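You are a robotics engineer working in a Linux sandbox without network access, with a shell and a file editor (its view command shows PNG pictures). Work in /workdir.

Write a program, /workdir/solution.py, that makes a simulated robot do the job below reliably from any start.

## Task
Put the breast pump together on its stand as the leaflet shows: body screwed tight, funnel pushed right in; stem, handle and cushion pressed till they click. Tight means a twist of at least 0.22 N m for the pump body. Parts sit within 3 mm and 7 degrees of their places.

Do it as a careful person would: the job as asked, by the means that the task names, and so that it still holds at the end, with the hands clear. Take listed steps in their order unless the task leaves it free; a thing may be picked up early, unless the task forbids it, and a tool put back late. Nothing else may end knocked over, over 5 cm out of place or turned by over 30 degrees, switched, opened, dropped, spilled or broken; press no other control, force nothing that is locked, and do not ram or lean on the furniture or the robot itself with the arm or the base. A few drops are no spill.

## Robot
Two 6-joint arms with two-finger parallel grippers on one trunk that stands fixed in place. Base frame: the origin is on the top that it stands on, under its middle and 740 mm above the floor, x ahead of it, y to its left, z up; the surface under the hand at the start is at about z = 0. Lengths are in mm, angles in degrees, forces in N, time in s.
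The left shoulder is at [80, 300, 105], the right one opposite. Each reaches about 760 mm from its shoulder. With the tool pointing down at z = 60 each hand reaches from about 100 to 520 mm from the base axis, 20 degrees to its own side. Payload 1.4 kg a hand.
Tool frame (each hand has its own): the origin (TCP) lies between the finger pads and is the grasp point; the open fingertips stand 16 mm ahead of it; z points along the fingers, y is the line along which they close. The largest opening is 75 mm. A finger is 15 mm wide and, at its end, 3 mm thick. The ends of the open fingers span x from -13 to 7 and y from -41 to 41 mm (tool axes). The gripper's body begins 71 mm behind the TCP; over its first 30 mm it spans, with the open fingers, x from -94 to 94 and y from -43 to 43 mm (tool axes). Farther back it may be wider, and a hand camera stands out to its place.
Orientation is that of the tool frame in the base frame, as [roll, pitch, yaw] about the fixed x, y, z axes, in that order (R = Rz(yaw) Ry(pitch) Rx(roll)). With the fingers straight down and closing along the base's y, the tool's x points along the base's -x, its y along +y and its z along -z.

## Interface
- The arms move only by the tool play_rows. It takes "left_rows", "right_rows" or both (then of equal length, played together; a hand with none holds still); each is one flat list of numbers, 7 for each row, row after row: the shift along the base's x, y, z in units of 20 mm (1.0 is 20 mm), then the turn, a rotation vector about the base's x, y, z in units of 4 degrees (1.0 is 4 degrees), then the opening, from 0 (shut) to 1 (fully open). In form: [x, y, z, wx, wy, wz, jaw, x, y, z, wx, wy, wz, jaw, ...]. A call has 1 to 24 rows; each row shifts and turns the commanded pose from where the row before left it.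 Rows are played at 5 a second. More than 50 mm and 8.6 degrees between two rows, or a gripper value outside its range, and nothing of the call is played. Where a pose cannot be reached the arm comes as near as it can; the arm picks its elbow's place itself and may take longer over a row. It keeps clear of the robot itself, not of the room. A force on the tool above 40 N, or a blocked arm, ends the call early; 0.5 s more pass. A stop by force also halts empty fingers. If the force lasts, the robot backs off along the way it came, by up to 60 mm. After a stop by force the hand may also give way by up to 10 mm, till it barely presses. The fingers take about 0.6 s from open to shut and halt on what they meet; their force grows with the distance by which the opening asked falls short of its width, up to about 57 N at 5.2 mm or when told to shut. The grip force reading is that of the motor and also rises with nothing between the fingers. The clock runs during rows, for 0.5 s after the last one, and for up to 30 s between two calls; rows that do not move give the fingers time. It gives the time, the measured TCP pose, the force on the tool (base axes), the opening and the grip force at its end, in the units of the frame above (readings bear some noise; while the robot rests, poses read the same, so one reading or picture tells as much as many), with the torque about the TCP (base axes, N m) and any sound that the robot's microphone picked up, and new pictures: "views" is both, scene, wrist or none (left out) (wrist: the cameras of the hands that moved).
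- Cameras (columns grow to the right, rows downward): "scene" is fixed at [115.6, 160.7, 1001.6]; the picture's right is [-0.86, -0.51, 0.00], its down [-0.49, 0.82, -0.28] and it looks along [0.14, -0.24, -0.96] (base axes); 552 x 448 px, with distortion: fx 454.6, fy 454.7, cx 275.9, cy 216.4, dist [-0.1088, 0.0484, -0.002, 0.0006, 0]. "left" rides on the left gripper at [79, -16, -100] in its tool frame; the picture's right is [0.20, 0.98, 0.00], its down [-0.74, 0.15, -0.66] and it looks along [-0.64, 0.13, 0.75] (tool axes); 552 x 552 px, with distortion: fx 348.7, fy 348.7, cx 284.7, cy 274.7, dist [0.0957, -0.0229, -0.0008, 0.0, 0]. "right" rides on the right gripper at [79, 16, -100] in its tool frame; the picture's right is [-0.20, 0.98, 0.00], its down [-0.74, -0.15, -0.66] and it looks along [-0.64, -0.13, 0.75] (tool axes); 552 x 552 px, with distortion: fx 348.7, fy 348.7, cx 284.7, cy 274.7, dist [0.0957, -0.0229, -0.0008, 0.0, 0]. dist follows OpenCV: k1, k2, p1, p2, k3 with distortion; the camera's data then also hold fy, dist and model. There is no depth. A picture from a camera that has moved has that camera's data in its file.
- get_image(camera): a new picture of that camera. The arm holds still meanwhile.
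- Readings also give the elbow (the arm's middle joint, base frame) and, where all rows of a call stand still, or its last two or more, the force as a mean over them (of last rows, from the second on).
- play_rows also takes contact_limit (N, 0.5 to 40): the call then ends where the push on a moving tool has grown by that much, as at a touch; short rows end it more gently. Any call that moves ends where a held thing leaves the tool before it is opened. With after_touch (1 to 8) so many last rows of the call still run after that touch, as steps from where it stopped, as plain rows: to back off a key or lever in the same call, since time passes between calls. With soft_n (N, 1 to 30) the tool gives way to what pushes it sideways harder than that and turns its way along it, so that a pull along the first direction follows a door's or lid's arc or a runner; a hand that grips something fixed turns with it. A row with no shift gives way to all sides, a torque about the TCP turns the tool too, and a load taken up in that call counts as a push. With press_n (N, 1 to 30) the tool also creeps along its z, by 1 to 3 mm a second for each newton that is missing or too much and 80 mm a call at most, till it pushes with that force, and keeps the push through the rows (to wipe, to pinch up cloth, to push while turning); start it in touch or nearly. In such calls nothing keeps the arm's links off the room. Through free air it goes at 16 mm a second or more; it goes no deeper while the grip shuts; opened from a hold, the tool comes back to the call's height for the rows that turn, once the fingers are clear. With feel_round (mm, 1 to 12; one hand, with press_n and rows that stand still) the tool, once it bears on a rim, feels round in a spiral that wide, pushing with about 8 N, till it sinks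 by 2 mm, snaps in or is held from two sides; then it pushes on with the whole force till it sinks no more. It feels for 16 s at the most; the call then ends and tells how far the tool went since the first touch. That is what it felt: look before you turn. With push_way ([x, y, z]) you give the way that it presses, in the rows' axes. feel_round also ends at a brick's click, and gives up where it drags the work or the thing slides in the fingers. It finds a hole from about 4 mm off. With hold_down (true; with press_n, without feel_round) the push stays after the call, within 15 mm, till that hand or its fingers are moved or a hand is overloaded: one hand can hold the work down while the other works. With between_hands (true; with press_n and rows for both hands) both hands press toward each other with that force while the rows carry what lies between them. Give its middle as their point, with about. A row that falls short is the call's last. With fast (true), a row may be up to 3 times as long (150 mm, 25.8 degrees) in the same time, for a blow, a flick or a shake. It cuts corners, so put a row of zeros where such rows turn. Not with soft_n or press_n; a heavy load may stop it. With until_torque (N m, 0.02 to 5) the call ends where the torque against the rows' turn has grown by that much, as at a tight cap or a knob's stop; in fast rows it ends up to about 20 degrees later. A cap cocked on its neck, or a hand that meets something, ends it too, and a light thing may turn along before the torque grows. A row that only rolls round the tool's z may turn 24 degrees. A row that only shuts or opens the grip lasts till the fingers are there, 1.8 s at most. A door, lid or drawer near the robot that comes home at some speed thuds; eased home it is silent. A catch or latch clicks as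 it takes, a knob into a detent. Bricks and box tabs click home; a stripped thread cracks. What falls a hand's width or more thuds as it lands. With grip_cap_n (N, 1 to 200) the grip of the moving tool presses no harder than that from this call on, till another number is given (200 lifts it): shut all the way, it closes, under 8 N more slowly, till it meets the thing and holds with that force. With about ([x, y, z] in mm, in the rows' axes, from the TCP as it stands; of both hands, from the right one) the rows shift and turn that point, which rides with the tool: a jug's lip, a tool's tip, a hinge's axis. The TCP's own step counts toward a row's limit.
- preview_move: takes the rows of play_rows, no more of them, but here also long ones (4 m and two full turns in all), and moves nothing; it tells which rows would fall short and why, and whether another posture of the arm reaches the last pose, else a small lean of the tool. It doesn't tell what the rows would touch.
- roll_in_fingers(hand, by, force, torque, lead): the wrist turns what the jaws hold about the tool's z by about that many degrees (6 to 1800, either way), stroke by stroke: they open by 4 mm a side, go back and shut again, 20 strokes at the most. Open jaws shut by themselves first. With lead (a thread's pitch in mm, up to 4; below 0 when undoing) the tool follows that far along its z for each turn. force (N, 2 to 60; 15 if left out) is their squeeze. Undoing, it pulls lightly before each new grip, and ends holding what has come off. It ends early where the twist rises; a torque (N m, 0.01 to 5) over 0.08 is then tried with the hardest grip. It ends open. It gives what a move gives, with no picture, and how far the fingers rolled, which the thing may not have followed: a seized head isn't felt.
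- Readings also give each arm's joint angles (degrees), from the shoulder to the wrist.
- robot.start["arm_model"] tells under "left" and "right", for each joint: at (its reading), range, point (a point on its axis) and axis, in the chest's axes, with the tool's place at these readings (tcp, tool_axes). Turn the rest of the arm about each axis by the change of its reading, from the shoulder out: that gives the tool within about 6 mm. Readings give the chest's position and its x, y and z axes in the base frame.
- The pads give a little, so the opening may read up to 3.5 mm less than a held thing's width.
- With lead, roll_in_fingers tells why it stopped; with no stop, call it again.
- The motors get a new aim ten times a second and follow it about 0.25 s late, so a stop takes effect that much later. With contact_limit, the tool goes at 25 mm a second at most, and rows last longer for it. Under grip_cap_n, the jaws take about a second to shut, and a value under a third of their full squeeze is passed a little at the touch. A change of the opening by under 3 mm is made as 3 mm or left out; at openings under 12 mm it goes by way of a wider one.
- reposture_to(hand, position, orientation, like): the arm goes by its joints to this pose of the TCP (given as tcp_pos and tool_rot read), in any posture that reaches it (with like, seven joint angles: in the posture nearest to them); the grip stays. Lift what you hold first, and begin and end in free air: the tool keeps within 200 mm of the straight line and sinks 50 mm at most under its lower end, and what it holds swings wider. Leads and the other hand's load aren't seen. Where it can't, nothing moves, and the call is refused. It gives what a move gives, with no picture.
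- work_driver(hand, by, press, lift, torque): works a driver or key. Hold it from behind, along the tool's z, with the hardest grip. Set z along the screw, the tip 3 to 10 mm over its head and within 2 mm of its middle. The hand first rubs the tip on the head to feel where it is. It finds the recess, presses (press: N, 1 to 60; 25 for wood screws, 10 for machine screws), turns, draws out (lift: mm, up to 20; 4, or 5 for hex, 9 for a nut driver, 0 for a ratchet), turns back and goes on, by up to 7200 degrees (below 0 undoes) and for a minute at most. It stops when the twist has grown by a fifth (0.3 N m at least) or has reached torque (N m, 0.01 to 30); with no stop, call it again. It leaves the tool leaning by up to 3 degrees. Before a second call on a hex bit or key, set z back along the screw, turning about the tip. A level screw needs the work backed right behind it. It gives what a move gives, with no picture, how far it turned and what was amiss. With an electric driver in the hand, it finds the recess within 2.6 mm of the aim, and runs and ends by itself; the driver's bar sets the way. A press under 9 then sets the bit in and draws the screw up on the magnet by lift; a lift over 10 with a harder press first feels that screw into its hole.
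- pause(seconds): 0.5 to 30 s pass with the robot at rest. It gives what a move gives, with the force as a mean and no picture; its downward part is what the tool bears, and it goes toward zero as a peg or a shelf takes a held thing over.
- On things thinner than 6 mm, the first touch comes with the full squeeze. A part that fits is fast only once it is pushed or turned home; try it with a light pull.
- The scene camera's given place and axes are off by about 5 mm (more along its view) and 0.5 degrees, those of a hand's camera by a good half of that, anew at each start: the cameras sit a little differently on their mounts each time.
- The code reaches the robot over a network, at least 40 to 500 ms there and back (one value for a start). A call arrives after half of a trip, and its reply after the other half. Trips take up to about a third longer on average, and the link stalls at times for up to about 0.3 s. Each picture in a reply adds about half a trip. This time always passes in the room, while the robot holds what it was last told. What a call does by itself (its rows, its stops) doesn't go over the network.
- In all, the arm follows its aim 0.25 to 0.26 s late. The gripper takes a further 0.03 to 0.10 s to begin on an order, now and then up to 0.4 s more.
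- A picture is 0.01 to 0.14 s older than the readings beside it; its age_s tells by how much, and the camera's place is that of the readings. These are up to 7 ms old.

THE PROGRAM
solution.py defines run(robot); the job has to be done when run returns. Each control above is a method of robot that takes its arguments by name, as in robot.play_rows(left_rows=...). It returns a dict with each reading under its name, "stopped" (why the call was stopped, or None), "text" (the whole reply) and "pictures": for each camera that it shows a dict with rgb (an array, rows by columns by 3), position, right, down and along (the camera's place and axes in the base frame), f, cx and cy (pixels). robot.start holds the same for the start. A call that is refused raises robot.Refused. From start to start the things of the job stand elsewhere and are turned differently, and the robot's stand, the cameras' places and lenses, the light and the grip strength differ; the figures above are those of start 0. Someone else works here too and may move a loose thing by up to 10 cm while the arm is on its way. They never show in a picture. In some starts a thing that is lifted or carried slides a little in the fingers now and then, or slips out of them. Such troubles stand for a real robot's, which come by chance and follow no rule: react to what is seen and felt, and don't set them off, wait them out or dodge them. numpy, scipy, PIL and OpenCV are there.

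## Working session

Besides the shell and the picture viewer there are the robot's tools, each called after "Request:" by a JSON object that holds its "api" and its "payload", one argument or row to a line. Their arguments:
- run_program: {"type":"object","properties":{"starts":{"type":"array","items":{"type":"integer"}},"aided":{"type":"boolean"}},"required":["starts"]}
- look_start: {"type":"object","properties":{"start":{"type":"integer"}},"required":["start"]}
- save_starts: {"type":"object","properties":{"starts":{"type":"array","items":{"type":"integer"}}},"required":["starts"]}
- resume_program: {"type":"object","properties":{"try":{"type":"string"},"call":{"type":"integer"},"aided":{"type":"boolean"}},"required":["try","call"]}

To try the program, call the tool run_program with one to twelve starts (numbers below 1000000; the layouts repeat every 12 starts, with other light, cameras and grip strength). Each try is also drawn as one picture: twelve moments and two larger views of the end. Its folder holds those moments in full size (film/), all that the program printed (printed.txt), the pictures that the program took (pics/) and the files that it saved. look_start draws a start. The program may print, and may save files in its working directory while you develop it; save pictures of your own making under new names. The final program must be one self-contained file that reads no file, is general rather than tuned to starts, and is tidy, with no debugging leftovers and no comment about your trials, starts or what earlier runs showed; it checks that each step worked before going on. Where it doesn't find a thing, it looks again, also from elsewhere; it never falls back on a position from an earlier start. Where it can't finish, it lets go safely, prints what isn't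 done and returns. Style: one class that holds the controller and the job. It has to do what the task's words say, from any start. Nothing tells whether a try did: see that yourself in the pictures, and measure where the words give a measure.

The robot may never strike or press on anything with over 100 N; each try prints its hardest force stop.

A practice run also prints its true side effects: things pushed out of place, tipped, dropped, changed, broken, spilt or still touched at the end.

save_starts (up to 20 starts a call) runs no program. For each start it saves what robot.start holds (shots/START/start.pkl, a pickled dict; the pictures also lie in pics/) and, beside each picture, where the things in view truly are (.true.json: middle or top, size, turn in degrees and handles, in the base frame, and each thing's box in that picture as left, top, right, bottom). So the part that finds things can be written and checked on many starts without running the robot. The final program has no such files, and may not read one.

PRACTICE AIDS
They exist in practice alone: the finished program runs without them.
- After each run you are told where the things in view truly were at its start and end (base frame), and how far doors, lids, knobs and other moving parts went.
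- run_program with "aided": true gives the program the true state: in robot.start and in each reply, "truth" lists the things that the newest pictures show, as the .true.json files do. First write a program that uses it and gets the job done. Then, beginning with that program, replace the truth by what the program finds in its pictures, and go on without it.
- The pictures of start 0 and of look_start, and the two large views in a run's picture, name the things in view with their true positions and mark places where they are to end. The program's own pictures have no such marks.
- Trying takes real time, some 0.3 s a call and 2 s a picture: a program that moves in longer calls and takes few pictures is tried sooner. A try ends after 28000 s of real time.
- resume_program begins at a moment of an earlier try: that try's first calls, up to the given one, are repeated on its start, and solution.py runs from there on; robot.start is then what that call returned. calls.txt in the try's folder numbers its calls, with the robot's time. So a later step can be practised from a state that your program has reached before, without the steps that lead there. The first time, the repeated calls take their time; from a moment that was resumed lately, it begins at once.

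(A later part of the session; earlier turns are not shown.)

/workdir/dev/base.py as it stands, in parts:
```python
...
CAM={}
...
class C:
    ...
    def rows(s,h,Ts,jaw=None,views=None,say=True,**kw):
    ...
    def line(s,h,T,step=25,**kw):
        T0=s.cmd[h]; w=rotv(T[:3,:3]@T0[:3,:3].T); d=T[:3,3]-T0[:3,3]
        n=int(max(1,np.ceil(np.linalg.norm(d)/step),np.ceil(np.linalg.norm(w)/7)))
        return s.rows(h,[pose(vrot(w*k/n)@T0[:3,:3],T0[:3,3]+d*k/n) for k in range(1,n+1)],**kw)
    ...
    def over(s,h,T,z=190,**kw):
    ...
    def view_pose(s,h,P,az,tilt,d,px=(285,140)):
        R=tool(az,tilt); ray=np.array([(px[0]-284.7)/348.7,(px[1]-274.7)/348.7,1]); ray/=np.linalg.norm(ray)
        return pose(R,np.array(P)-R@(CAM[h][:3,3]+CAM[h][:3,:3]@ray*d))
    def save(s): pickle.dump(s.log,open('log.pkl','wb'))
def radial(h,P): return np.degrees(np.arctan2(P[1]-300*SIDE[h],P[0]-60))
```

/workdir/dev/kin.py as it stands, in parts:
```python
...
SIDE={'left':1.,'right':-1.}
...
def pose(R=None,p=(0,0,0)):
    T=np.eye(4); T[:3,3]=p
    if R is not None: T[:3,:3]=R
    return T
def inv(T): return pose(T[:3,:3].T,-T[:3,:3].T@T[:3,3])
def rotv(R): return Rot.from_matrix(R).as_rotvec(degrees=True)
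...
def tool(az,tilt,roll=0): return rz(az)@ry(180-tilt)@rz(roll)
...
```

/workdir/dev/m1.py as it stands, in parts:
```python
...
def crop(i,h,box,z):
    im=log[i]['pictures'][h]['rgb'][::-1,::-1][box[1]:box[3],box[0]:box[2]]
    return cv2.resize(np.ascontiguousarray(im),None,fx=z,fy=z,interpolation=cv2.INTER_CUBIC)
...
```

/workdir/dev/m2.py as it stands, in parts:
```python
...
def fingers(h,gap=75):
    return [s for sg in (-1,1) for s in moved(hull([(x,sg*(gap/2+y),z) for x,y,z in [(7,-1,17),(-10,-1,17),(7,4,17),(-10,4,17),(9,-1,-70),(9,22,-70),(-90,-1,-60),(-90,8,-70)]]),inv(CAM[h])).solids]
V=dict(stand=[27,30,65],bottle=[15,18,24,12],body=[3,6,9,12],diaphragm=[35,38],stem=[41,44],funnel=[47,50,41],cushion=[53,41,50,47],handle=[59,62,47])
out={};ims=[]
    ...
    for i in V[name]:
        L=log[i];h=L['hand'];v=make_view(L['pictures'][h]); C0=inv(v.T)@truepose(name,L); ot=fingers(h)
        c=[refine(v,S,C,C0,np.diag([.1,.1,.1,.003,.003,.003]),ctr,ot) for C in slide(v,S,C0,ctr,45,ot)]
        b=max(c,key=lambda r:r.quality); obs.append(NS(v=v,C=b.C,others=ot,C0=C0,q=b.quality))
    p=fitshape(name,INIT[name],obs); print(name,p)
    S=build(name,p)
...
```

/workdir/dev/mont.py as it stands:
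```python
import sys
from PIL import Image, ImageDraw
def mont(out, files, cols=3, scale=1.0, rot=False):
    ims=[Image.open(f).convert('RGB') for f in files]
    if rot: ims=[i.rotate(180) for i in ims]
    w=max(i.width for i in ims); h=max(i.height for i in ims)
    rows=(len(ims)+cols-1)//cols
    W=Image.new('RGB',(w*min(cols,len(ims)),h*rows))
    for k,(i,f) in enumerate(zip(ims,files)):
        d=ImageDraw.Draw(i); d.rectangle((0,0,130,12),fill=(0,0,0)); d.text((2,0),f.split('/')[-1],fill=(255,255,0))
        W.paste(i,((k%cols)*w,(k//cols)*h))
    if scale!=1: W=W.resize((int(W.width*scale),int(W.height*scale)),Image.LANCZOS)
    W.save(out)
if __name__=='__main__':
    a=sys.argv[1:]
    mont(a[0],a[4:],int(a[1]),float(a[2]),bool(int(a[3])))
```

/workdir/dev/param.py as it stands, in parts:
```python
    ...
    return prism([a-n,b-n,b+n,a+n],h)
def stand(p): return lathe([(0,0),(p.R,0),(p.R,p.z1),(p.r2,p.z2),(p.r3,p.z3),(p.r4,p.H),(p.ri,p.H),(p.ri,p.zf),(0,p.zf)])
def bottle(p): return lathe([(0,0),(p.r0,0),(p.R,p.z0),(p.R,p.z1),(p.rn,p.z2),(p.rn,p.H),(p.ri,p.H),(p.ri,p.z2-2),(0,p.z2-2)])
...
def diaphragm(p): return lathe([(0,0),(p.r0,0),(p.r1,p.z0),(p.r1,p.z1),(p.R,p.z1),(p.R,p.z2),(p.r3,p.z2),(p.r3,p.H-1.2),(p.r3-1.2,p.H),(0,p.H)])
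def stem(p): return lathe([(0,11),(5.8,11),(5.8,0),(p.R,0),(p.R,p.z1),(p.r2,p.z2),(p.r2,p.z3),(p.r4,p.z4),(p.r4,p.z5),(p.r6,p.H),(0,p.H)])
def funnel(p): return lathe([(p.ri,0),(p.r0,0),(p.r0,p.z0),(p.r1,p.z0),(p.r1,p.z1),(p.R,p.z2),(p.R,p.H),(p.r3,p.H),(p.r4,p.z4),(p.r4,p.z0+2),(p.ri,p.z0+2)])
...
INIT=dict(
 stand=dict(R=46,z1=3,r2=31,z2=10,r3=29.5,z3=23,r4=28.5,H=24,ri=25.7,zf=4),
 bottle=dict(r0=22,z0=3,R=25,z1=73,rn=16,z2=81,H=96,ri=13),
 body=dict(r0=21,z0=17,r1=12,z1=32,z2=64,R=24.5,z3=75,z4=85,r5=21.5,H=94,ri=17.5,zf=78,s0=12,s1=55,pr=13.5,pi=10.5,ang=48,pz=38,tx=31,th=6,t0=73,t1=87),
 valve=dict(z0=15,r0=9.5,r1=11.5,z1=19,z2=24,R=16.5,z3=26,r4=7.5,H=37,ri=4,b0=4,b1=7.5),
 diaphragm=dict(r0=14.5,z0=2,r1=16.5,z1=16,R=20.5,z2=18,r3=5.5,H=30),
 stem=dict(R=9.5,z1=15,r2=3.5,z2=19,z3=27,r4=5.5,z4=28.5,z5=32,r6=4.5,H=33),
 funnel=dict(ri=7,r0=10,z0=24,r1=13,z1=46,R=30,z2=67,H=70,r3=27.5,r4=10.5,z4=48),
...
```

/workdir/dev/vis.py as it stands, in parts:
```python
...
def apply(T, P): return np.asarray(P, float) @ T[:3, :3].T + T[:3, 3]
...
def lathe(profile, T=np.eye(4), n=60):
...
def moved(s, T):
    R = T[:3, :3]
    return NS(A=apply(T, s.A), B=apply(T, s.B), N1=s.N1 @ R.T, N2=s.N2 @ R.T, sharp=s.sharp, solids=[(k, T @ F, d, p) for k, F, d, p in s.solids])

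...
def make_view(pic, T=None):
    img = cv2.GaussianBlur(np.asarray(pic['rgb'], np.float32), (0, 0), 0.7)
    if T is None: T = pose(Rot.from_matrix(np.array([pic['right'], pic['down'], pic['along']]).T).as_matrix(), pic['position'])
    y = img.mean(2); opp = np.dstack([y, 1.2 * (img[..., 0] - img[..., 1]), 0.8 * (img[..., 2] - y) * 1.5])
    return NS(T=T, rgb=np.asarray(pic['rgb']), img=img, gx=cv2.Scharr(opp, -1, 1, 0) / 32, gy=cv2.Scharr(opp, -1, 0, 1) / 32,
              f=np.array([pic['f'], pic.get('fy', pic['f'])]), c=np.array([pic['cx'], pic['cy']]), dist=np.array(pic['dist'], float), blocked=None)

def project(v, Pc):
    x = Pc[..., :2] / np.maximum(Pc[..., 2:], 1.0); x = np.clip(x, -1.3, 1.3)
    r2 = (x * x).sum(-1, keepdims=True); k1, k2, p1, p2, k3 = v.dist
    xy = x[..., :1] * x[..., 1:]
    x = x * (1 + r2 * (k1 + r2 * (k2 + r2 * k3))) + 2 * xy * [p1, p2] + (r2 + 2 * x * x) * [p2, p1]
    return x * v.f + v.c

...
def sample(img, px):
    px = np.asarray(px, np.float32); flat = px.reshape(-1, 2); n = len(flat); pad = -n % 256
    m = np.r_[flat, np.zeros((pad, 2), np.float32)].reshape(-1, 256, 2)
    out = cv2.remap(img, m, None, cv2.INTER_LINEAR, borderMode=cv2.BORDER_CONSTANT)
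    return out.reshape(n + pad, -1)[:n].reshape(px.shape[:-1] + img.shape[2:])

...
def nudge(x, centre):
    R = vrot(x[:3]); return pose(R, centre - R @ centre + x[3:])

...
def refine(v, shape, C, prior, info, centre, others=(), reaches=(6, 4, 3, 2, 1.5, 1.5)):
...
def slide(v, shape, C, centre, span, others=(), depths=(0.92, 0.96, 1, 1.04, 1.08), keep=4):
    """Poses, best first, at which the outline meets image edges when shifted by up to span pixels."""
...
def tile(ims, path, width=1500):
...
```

View /workdir/pics/m.png

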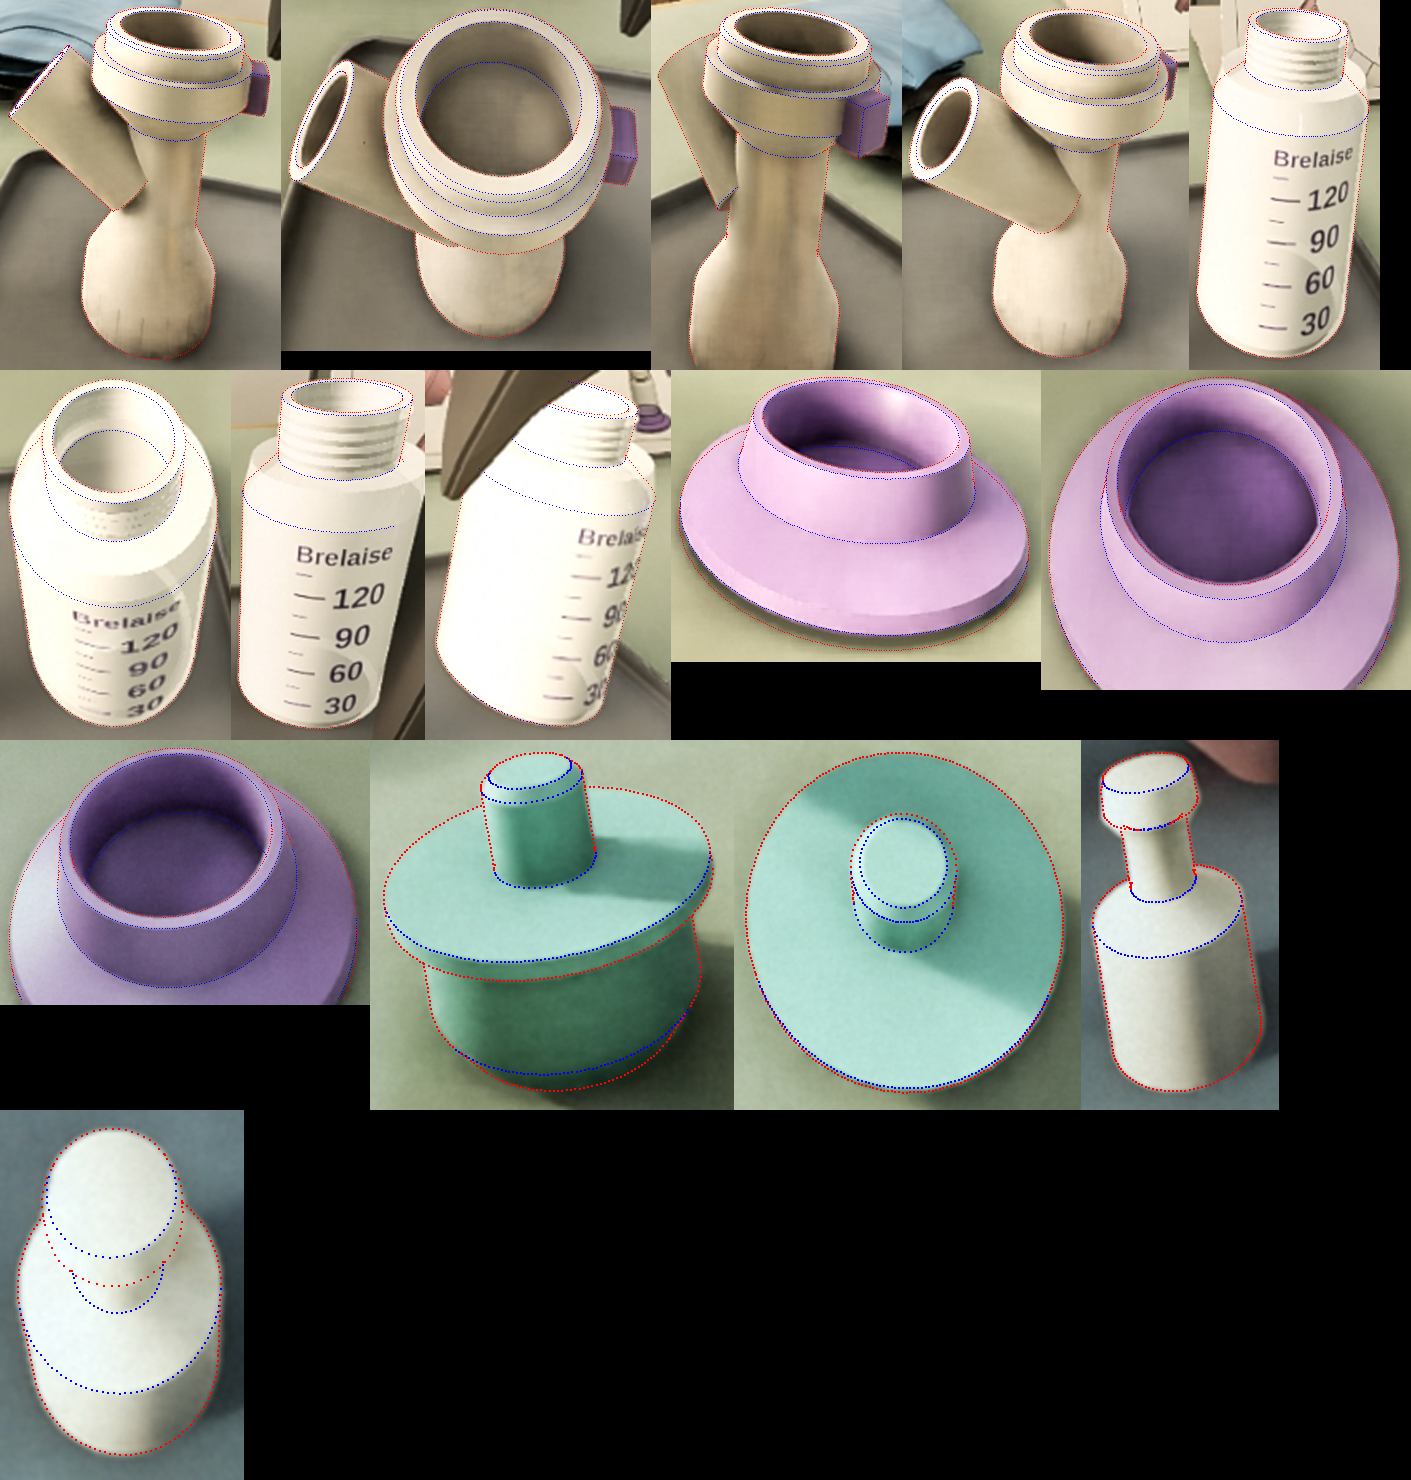

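```bash
cd /workdir/dev; python3 - <<'EOF'
s=open('param.py').read()
s=s.replace("def stand(p): return lathe([(0,0),(p.R,0),(p.R,p.z1),(p.r2,p.z2),(p.r3,p.z3),(p.r4,p.H)","def stand(p): return lathe([(0,0),(p.R,0),(p.r1,p.z1),(p.r2,p.z2),(p.r4,p.H)")
s=s.replace("stand=dict(R=46,z1=3,r2=31,z2=10,r3=29.5,z3=23,r4=28.5,H=24,ri=25.7,zf=4)","stand=dict(R=46,r1=44,z1=4,r2=31,z2=9,r4=28.5,H=24,ri=25.7,zf=4)")
s=s.replace("R=25,z1=73,rn=16,z2=81,H=96,ri=13)","R=25,z1=77,rn=15.8,z2=83,H=96,ri=13.4)")
s=s.replace("body=dict(r0=21,z0=17,r1=12,z1=32,z2=64,R=24.5,z3=75,z4=85,r5=21.5,H=94,ri=17.5,zf=78,s0=12,s1=55,pr=13.5,pi=10.5,ang=48,pz=38,tx=31,th=6,t0=73,t1=87)","body={'r0': 21.5, 'z0': 13.9, 'r1': 13.5, 'z1': 28.8, 'z2': 63.9, 'R': 24.8, 'z3': 76.0, 'z4': 86.1, 'r5': 21.6, 'H': 94.0, 'ri': 17.3, 'zf': 76.8, 's0': 8.5, 's1': 52.3, 'pr': 14.6, 'pi': 11.7, 'ang': 54.3, 'pz': 39.5, 'tx': 29.5, 'th': 5.4, 't0': 72.5, 't1': 85.4}")
s=s.replace("diaphragm=dict(r0=14.5,z0=2,r1=16.5,z1=16,R=20.5,z2=18,r3=5.5,H=30)","diaphragm={'r0': 13.9, 'z0': 4.1, 'r1': 17.0, 'z1': 16.5, 'R': 20.5, 'z2': 18.5, 'r3': 6.5, 'H': 30.0}")
s=s.replace("stem=dict(R=9.5,z1=15,r2=3.5,z2=19,z3=27,r4=5.5,z4=28.5,z5=32,r6=4.5,H=33)","stem={'R': 9.5, 'z1': 15.6, 'r2': 4.2, 'z2': 18.8, 'z3': 27.8, 'r4': 6.0, 'z4': 28.8, 'z5': 31.3, 'r6': 5.5, 'H': 33.0}")
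s=s.replace("(5.8,11),(5.8,0)","(6.7,11),(6.7,0)")
open('param.py','w').write(s)
s=open('m2.py').read()
s=s.replace("handle=[59,62,47])","handle=[59,62,47],valve=[24,12,21])").replace("ot=fingers(h)\n","ot=fingers(h)\n        if name=='valve' and i!=12: C0=max((refine(v,S,K,K,np.eye(6)*.003,ctr,ot) for a in range(-130,-20,15) for K in slide(v,S,C0@nudge(np.r_[rotv(rz(a-168)@ry(62)),0,0,0],ctr),ctr,35,ot,keep=1)),key=lambda r:r.quality).C\n        if name=='funnel': ot=ot+moved(lathe([(11,0),(14,0),(14,13),(11,13)]),C0).solids\n")
open('m2.py','w').write(s)
EOF
python3 m2.py bottle stand funnel cushion handle valve; python3 -c "
from PIL import Image
i=Image.open('../pics/m.png'); i.crop((0,370,i.width,i.height)).save('../pics/m.png')"
```

```text
bottle {'r0': 21.5, 'z0': 3.1, 'R': 25.0, 'z1': 74.9, 'rn': 15.8, 'z2': 82.9, 'H': 96.0, 'ri': 13.5}
   15 0.67 0.69 [ 0.27 -2.37 -0.86  5.44 -2.16 -0.35]
   18 0.61 0.63 [-0.15 -3.    0.74  6.89 -4.2  -2.29]
   24 0.62 0.63 [ 0.09 -3.   -1.22  1.97 -4.68 -1.69]
   12 0.6 0.61 [ 1.18 -2.08 -0.07  3.63 -1.51  4.48]
stand {'R': 46.0, 'r1': 46.3, 'z1': 2.9, 'r2': 32.2, 'z2': 11.0, 'r4': 29.6, 'H': 24.0, 'ri': 26.9, 'zf': 2.0}
   27 0.49 0.67 [ 0.2   2.89  3.14 -5.64  3.02 -0.1 ]
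   30 0.49 0.68 [ 0.09  3.6   1.34 -6.79  5.42 -1.89]
   65 0.53 0.67 [-0.33  1.12 -1.48 -3.09 -7.33 -7.51]
funnel {'ri': 8.1, 'r0': 10.6, 'z0': 25.8, 'r1': 12.1, 'z1': 47.4, 'R': 29.1, 'z2': 67.1, 'H': 70.0, 'r3': 26.1, 'r4': 10.4, 'z4': 48.6}
   47 0.54 0.61 [-1.36 -1.39  1.25  3.29 -6.22 -4.9 ]
   50 0.58 0.69 [-2.21 -1.35  0.45  3.08 -6.22  4.55]
   41 0.57 0.64 [ -1.83  -0.61  -1.49   1.63  -1.94 -11.24]
cushion {'ri': 9.0, 'r0': 9.9, 'r1': 27.8, 'z1': 21.1, 'R': 29.5, 'z2': 27.0, 'r3': 29.5, 'H': 29.0, 'r4': 24.5, 'z5': 3.2}
   53 0.38 0.81 [-1.84 -1.02 -1.09 -0.14 -3.71 -7.3 ]
   41 0.52 0.66 [-2.05 -1.14 -0.84  0.83 -5.43 -8.84]
   50 0.55 0.77 [-2.05 -0.98 -1.81  0.14 -4.18  4.49]
   47 0.62 0.82 [-1.45 -1.68 -0.69  0.57 -3.89 -3.7 ]
handle {'R': 24.5, 'z1': 10.7, 'r2': 22.3, 'z2': 16.8, 'r3': 19.5, 'z3': 20.8, 'r4': 12.0, 'H': 21.8, 'ri': 9.9, 'x0': 20.8, 'a0': 16.0, 'x1': 40.8, 'a1': 10.6, 'x2': 60.2, 'a2': -23.2, 'x3': 66.7, 'a3': -81.0, 't': 5.0, 'h': 8.2}
   59 0.45 0.55 [-2.87 -0.73  5.15  1.18 -0.27 -8.19]
   62 0.55 0.58 [-1.47 -0.36 -0.85  1.26 -3.66 -2.82]
   47 0.51 0.69 [-2.43 -1.95  8.2   1.65 -2.67 -6.47]
valve {'z0': 15.0, 'r0': 9.2, 'r1': 12.9, 'z1': 17.6, 'z2': 24.1, 'R': 16.5, 'z3': 26.1, 'r4': 8.1, 'H': 37.0, 'ri': 3.9, 'b0': 3.6, 'b1': 8.9}
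   24 0.5 0.62 [ 2.05 -2.67 -0.27 -3.14 -2.5   0.81]
   12 0.57 0.74 [ 2.09  1.93 -0.7  -1.69  5.48 -0.91]
   21 0.35 0.34 [-1.44 -1.17 -0.37  0.11 -3.19  0.16]
```

View /workdir/pics/m.png

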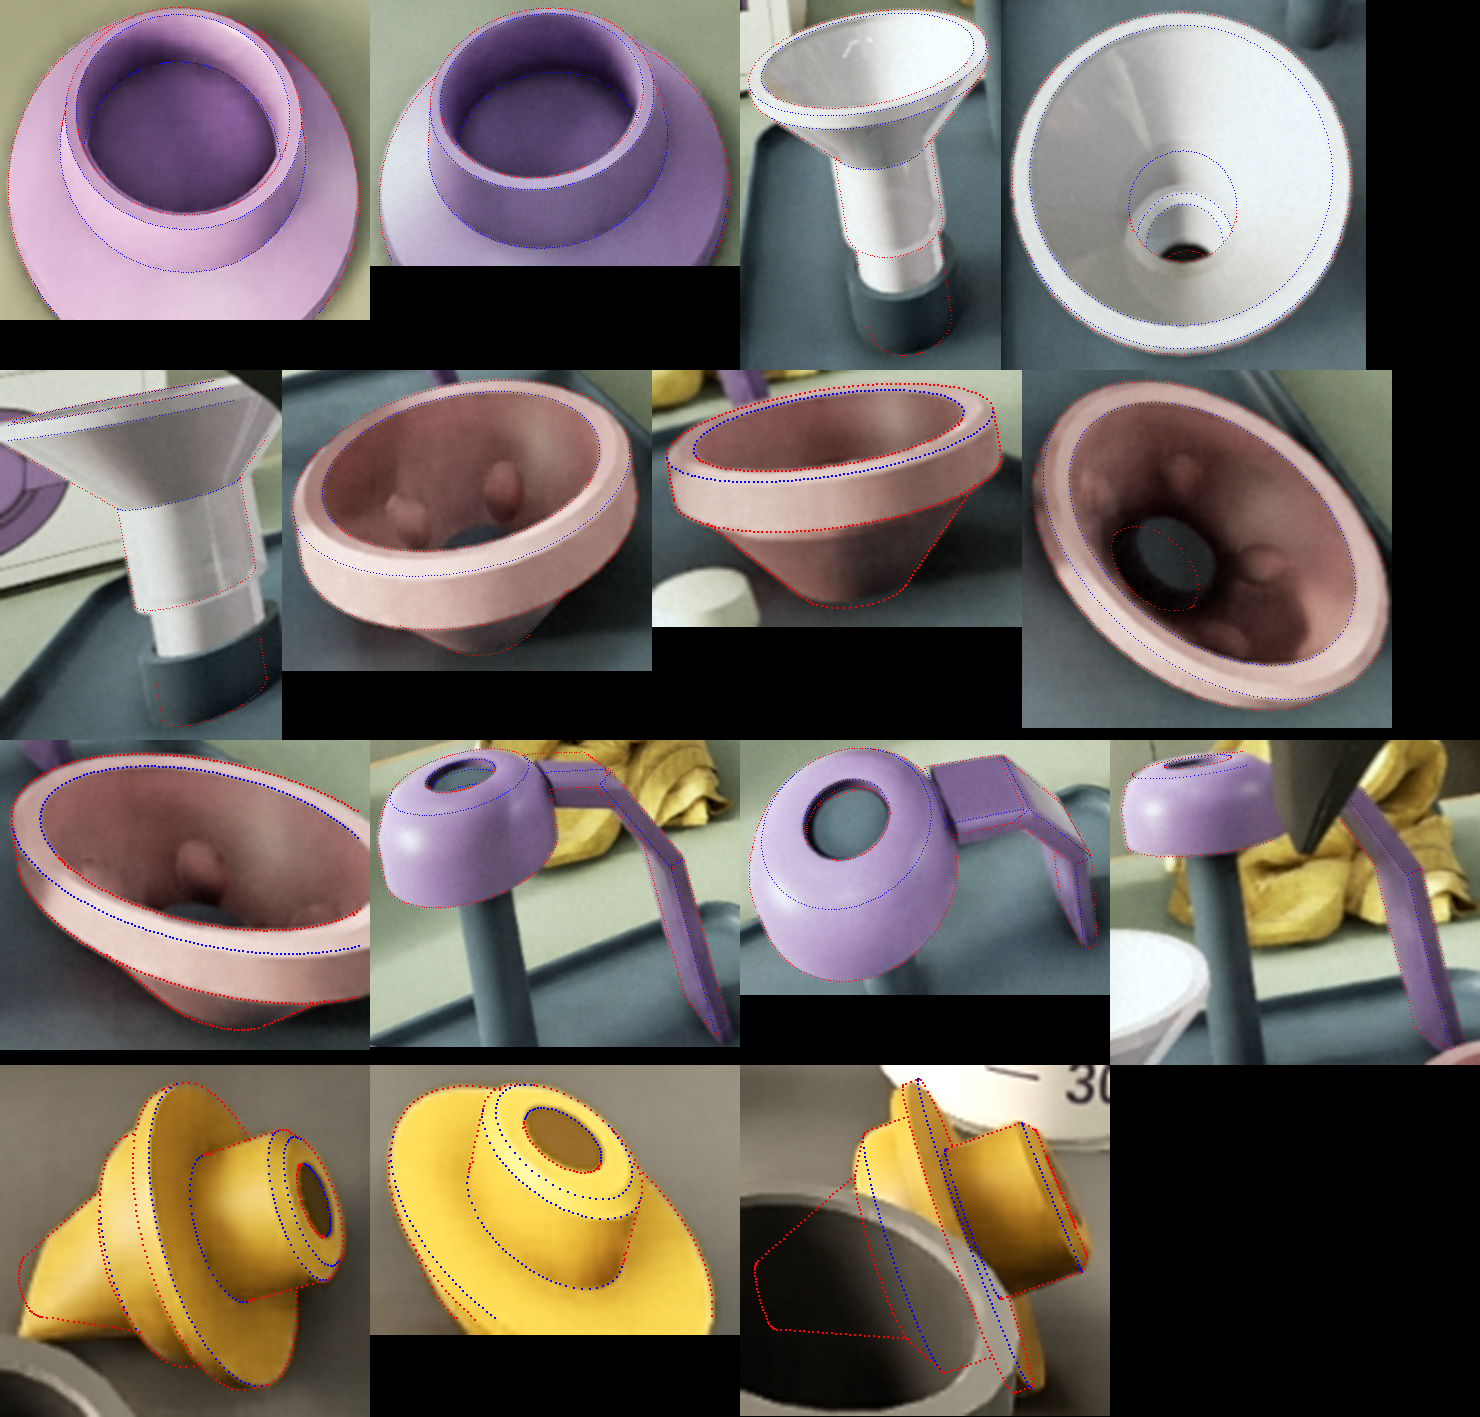

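```bash
cd /workdir; cat > solution.py <<'EOF'
import sys; sys.path.insert(0,'/workdir/dev')
from base import *
def run(robot):
    c=C(robot); tr={t['name']:np.array(t['centre']) for t in robot.start['truth']}
    def look(h,P,daz,tilt,d,px=(285,130)):
        T=c.view_pose(h,P,radial(h,P)+daz,tilt,d,px); c.over(h,T,views='wrist',z=180)
    for h,P in (('left',(230,170,140)),('right',(260,-130,150))):
        c.over(h,pose(tool(-35*SIDE[h],0),P))
        for j in (1,.66,.33,0):
            c.rows(h,[c.cmd[h]]*3,jaw=j,views='wrist')
        c.rows(h,[c.cmd[h]]*3,jaw=1)
        if h=='left': c.over(h,pose(tool(0,30),(300,250,200)))
    f=tr['pump funnel']
    look('right',f,60,42,170)
    look('right',f,-45,42,170)
    c.over('right',pose(tool(0,50),(490,-115,175)),views='wrist',z=100)
    c.over('right',pose(tool(0,45),(500,-130,110)),views='wrist',z=100)
    c.over('right',pose(tool(0,45),(500,-40,100)),views='wrist',z=100)
    c.over('right',pose(tool(0,45),(300,-100,200)),z=100)
    c.over('right',pose(tool(0,45),(330,-100,200)),z=100)
    c.over('left',c.view_pose('left',(290,-100,230),-85,45,260,(285,200)),views='wrist',z=100)
    c.save()
EOF
```

```text
(no output)
```

Request:
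{"api": "run_program", "payload": {
  "starts": [0],
  "aided": true
}}

```text
start 0: the program ran to its end; ended at 48 s after 30 calls; force stops 0; side effects: none; picture: runs/005_start0/film.png
truly, at the start (base frame, mm): pump stand middle [407.0, -47.0, 12.0], turned -99.0 degrees; milk collecting bottle middle [405.0, 180.0, 52.0], turned -90.0 degrees; duckbill valve middle [316.0, 194.0, 23.0], turned -164.0 degrees; pump diaphragm middle [294.0, -163.0, 15.0], turned -10.0 degrees; pump funnel middle [354.0, -282.0, 39.0], turned -91.0 degrees; pump body middle [395.0, 285.0, 51.0], turned -90.0 degrees; pull stem middle [276.0, -338.0, 21.0], turned -91.0 degrees; pump handle middle [415.0, -355.0, 56.0], turned -91.0 degrees; funnel cushion middle [339.0, -384.0, 19.0], turned -91.0 degrees; blue drying tray middle [348.0, -334.0, 53.0], turned -91.0 degrees; grey drying tray middle [350.0, 240.0, 16.0], turned -90.0 degrees; folded blue t-shirt middle [594.0, 344.0, 30.0], turned 91.0 degrees; folded grey t-shirt middle [598.0, 351.0, 10.0], turned 89.0 degrees; yellow whale t-shirt middle [604.0, -447.0, 33.0], its own corners (two of the hem, then the upper outer ends) [[692.0, -412.0, 13.0], [610.0, -407.0, 2.0], [527.0, -379.0, 4.0], [639.0, -539.0, 1.0]], the middle of its top edge [523.0, -485.0, 6.0], 21% lying open; breast pump leaflet middle [621.0, 5.0, 133.0], turned -87.0 degrees
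truly, at the end (base frame, mm): pump stand middle [407.0, -47.0, 12.0], turned -99.0 degrees; milk collecting bottle middle [405.0, 180.0, 52.0], turned -90.0 degrees; duckbill valve middle [316.0, 194.0, 23.0], turned -164.0 degrees; pump diaphragm middle [294.0, -163.0, 15.0], turned -10.0 degrees; pump funnel middle [354.0, -282.0, 39.0], turned -91.0 degrees; pump body middle [395.0, 285.0, 51.0], turned -90.0 degrees; pull stem middle [276.0, -338.0, 21.0], turned -91.0 degrees; pump handle middle [415.0, -355.0, 56.0], turned -91.0 degrees; funnel cushion middle [339.0, -384.0, 19.0], turned -91.0 degrees; blue drying tray middle [348.0, -334.0, 53.0], turned -91.0 degrees; breast pump leaflet middle [621.0, 5.0, 133.0], turned -87.0 degrees; grey drying tray middle [350.0, 240.0, 16.0], turned -90.0 degrees
3 left [230. 170. 140.] err [1.2 1.4 0.7] [ 0.1 -0.2  0.1] F [-1.7, 2.1, -1.6] [-0.03, 0.06, -0.06] gap 75.1 0.0  
4 left [230. 170. 140.] err [1.2 1.4 0.6] [ 0.2 -0.1  0.1] F [0.1, 0.3, 0.7] [-0.04, -0.01, -0.02] gap 75.1 0.2  
5 left [230. 170. 140.] err [1.1 1.5 0.7] [ 0.2 -0.1  0.1] F [0.3, -0.8, -0.6] [-0.02, -0.01, 0.02] gap 50.0 0.0  
6 left [230. 170. 140.] err [1.  1.5 0.7] [ 0.2 -0.1  0.1] F [0.2, 0.6, 0.7] [0.01, 0.0, 0.0] gap 25.0 0.1  
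7 left [230. 170. 140.] err [1.2 1.  0.7] [ 0.2 -0.1  0. ] F [0.5, -0.6, 0.9] [0.01, -0.01, 0.01] gap 0.0 43.8  
8 left [230. 170. 140.] err [1.3 1.2 0.7] [ 0.2 -0.1  0.1] F [0.3, 0.1, -0.2] [0.02, 0.0, 0.01] gap 75.1 0.0  
10 left [300. 250. 200.] err [ 1.   1.5 -1.2] [-0.1  0.3 -0. ] F [2.6, -0.9, 3.0] [0.01, 0.11, -0.06] gap 75.1 0.1  
13 right [ 260. -130.  150.] err [-0.2 -1.5  1.1] [ 0.1 -0.   0.1] F [0.8, 1.2, 2.5] [-0.06, 0.04, -0.01] gap 75.1 0.0  
14 right [ 260. -130.  150.] err [-0.4 -1.   0.7] [0.  0.  0.1] F [-0.1, -0.7, 0.6] [-0.04, -0.01, 0.02] gap 75.1 0.0  
15 right [ 260. -130.  150.] err [ 0.3 -0.7  1. ] [0.  0.  0.1] F [-1.4, -1.7, -1.8] [-0.03, 0.03, 0.0] gap 50.0 0.0  
16 right [ 260. -130.  150.] err [ 0.3 -0.7  1.1] [ 0.1 -0.1  0.1] F [-0.8, -0.4, 0.1] [0.02, -0.01, -0.02] gap 25.0 0.1  
17 right [ 260. -130.  150.] err [ 0.3 -0.7  1.1] [ 0.1 -0.1  0.1] F [-0.4, 0.5, -0.2] [-0.01, 0.01, 0.03] gap 0.0 43.6  
18 right [ 260. -130.  150.] err [ 0.3 -0.7  1.1] [ 0.1 -0.1  0.1] F [-0.5, 0.6, 0.2] [0.01, -0.03, -0.03] gap 74.9 0.2  
21 right [ 349. -304.  102.] err [ 0.41  0.28 -1.16] [-0.1  0.  -0. ] F [-0.9, 0.4, 1.8] [-0.02, 0.09, -0.03] gap 74.9 0.0  
24 right [ 334. -271.  102.] err [ 0.83  1.32 -0.46] [ 0.2 -0.1  0.1] F [0.4, -0.6, 2.3] [-0.04, 0.07, 0.01] gap 74.9 0.0  
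25 right [ 490. -115.  175.] err [-0.5 -1.6  0.5] [-0.1 -0.1 -0.3] F [-4.9, -3.6, -2.7] [0.08, 0.02, 0.0] gap 74.9 0.0  
26 right [ 500. -130.  110.] err [-1.5 -0.1  0.4] [-0.1  0.1  0. ] F [-5.4, -2.3, -1.1] [-0.05, -0.06, 0.04] gap 74.9 0.1  
27 right [500. -40. 100.] err [-2.   0.9  0.6] [0.  0.  0.2] F [-5.6, -5.6, -1.2] [0.03, -0.03, 0.04] gap 74.9 0.0  
28 right [ 300. -100.  200.] err [-1.8 -0.2 -0.2] [-0.   0.1  0.2] F [1.2, 0.9, -0.1] [0.04, -0.02, 0.06] gap 74.9 0.1  
29 right [ 330. -100.  200.] err [-2.3 -1.9 -0.7] [-0.2  0.1 -0.1] F [-1.3, -1.1, 0.2] [-0.05, 0.02, -0.03] gap 74.9 0.1  
30 left [270.  21. 289.] err [-2.19  1.04  1.31] [0.1 0.  0.2] F [0.7, -0.1, -0.1] [0.01, 0.08, -0.01] gap 75.1 0.1
```

```bash
cd /workdir; d=$(ls -d runs/* | tail -1); echo $d; ls $d/pics | grep png | tr '\n' ' '; python3 dev/mont.py pics/m.png 3 1 1 $(ls $d/pics/*.png | tail -6)
```

```text
runs/005_start0
000_left.png 000_right.png 000_scene.png 004_left.png 006_left.png 007_left.png 008_left.png 017_right.png 018_right.png 019_right.png 021_right.png 026_right.png 030_right.png 031_right.png 032_right.png 033_right.png 037_left.png 
```

View /workdir/pics/m.png

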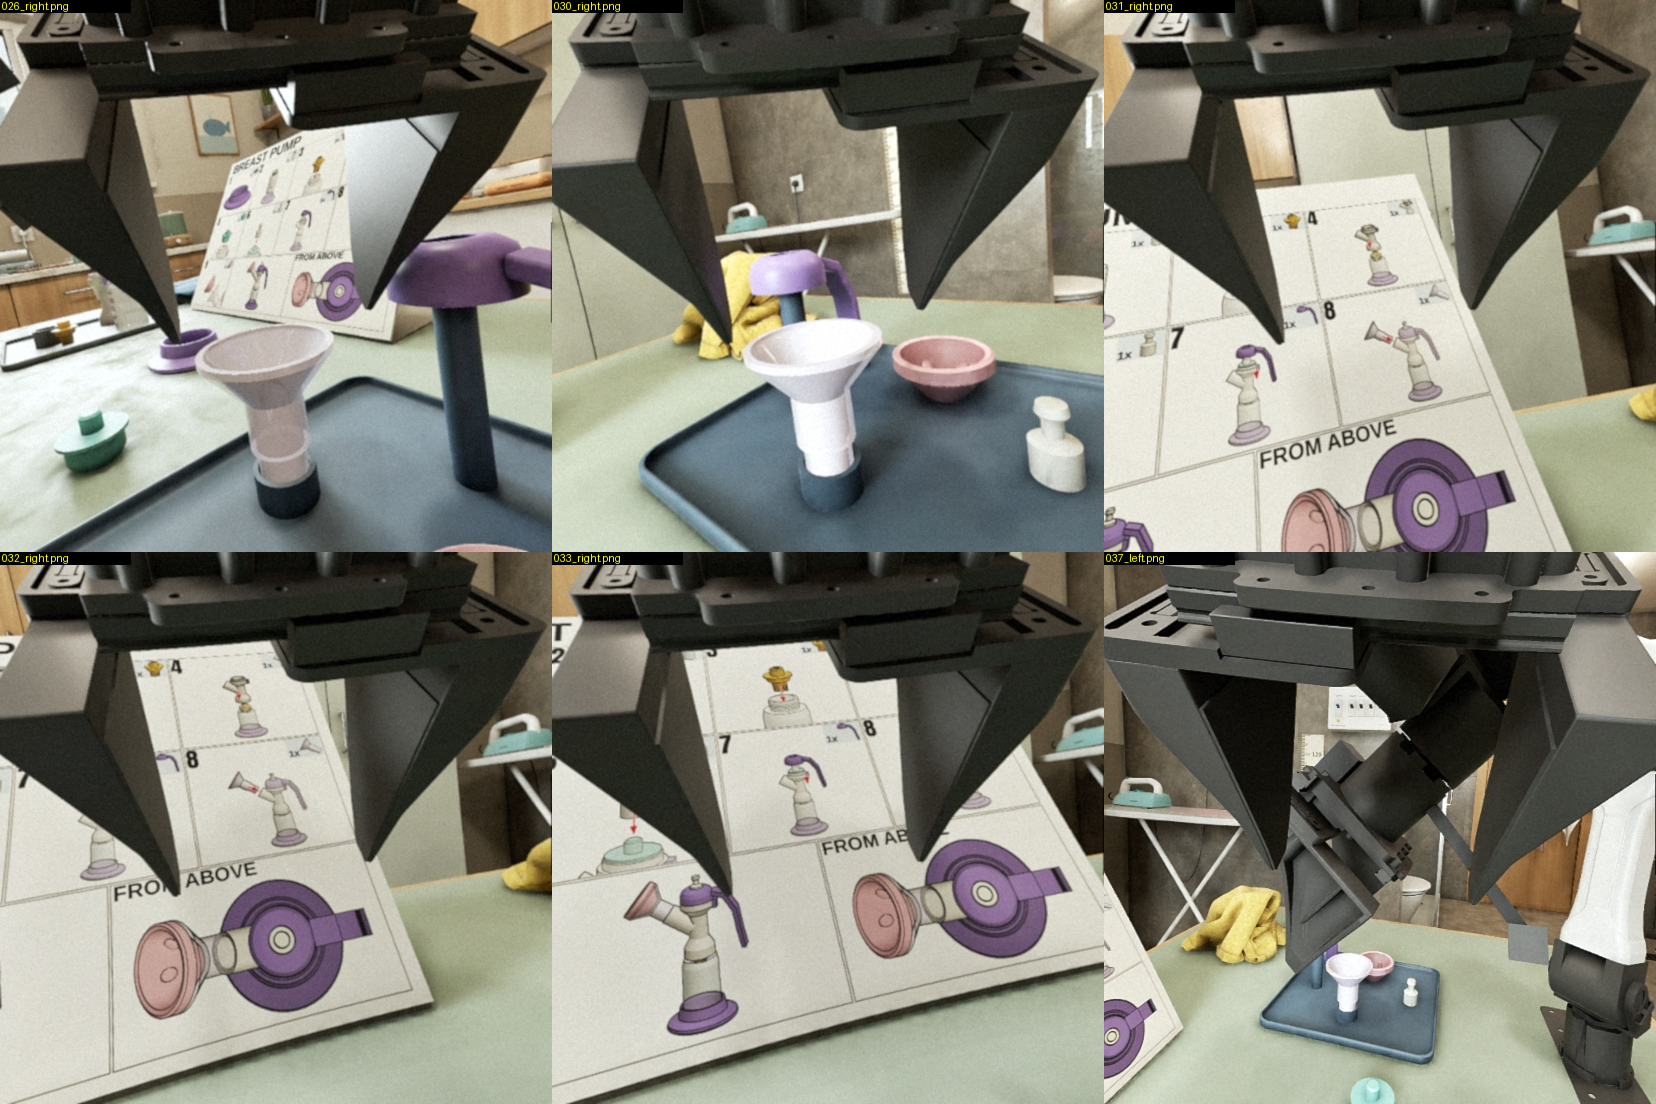

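```bash
cd /workdir/dev; cat > crop.py <<'EOF'
from vis import *
def crop(f,box,z,rot=True):
    im=cv2.imread(f)[...,::-1]
    if rot: im=im[::-1,::-1]
    return cv2.resize(np.ascontiguousarray(im[box[1]:box[3],box[0]:box[2]]),None,fx=z,fy=z,interpolation=cv2.INTER_CUBIC)
EOF
python3 -c "
from crop import *
d='/workdir/runs/005_start0/pics/'
tile([crop(d+'026_right.png',(190,315,340,525),2.2),crop(d+'030_right.png',(185,312,335,520),2.2),crop(d+'033_right.png',(65,310,205,490),2.6),crop('/workdir/shots/6/pics/000_left.png',(130,250,270,370),3.2),crop(d+'033_right.png',(295,280,530,420),2.5),crop(d+'037_left.png',(160,130,460,430),1.7)],'/workdir/pics/m.png')"
```

```text
(no output)
```

View /workdir/pics/m.png

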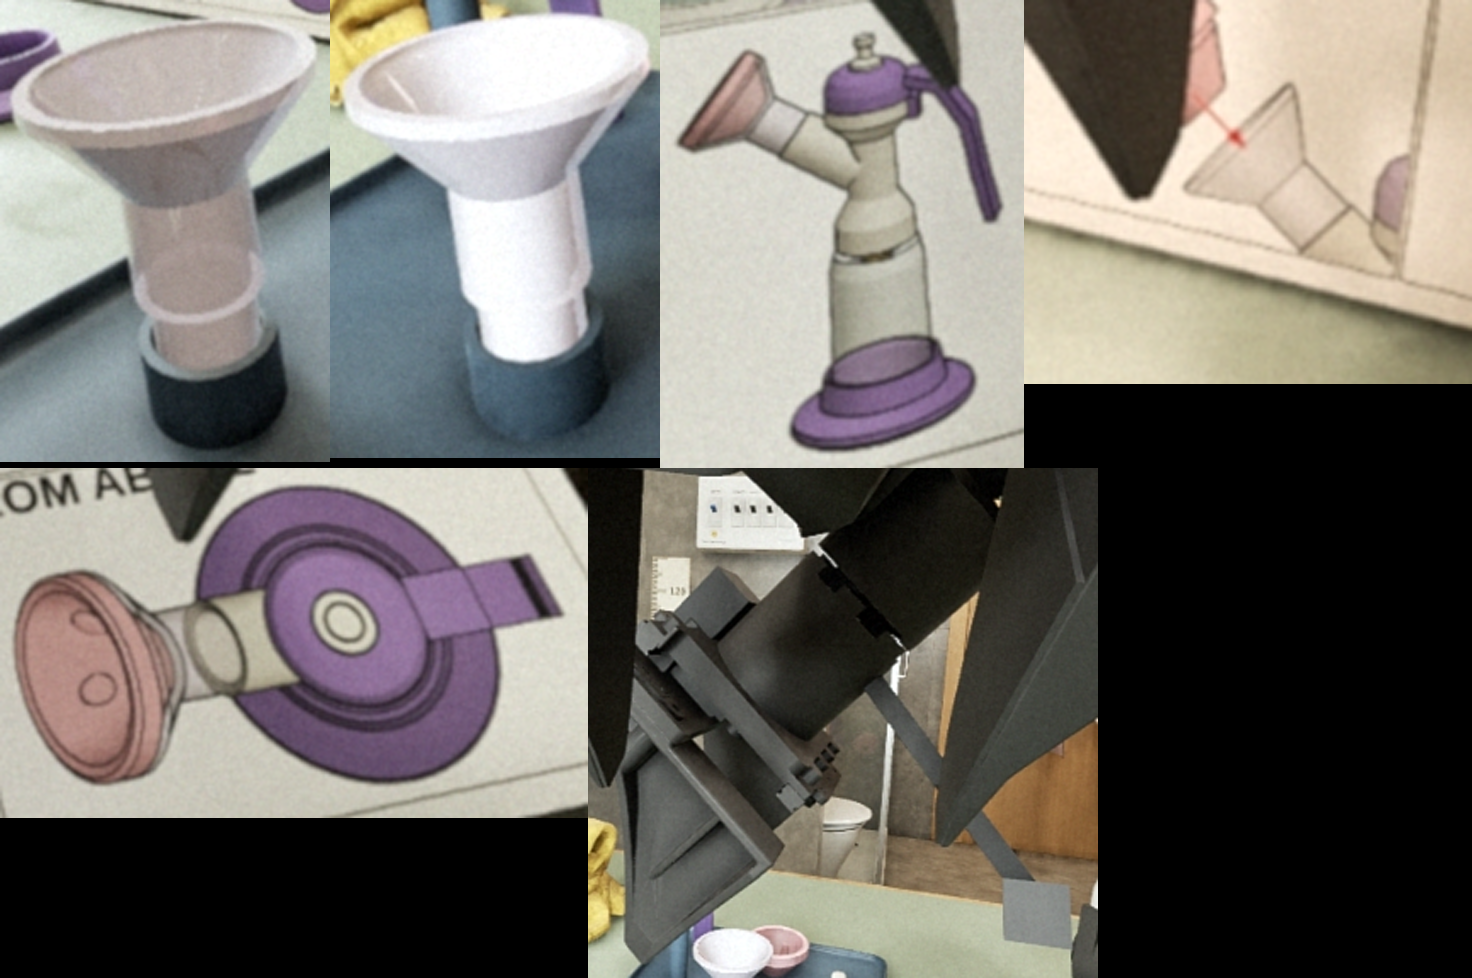

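```bash
cd /workdir/dev; cat > m3.py <<'EOF'
from base import *
from vis import *
log=pickle.load(open('/workdir/runs/005_start0/log.pkl','rb'))
ims=[]
for i in (4,6):
    im=log[i]['pictures']['left']['rgb'][170:490].astype(float)
    im=cv2.resize((255*(im/255)**0.55).astype(np.uint8),None,fx=1.35,fy=1.35,interpolation=cv2.INTER_CUBIC)
    for x in range(0,552,50): cv2.line(im,(int(x*1.35),0),(int(x*1.35),8),(255,0,0)); cv2.putText(im,str(x),(int(x*1.35),20),0,0.35,(255,0,0))
    for y in range(200,490,50): cv2.line(im,(0,int((y-170)*1.35)),(8,int((y-170)*1.35)),(255,0,0)); cv2.putText(im,str(y),(10,int((y-170)*1.35)),0,0.35,(255,0,0))
    ims.append(im)
v=make_view(log[4]['pictures']['left'])
for sg in (-1,1):
    xs,zs=np.meshgrid(np.arange(-110,30,.25),np.arange(-90,30,.25))
    P=np.stack([xs,0*xs+sg*37.5,zs],-1)
    im=sample(v.img,project(v,apply(inv(CAM['left']),P)))
    im=(255*(im/255)**0.5).astype(np.uint8)
    for x in range(-100,30,20): cv2.line(im,((x+110)*4,0),((x+110)*4,480),(255,0,0)); cv2.putText(im,str(x),((x+110)*4,10),0,0.35,(255,0,0))
    for z in range(-80,30,20): cv2.line(im,(0,(z+90)*4),(560,(z+90)*4),(255,0,0)); cv2.putText(im,str(z),(0,(z+90)*4),0,0.35,(255,0,0))
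    ims.append(im)
tile(ims,'/workdir/pics/m.png')
EOF
python3 m3.py
```

```text
(no output)
```

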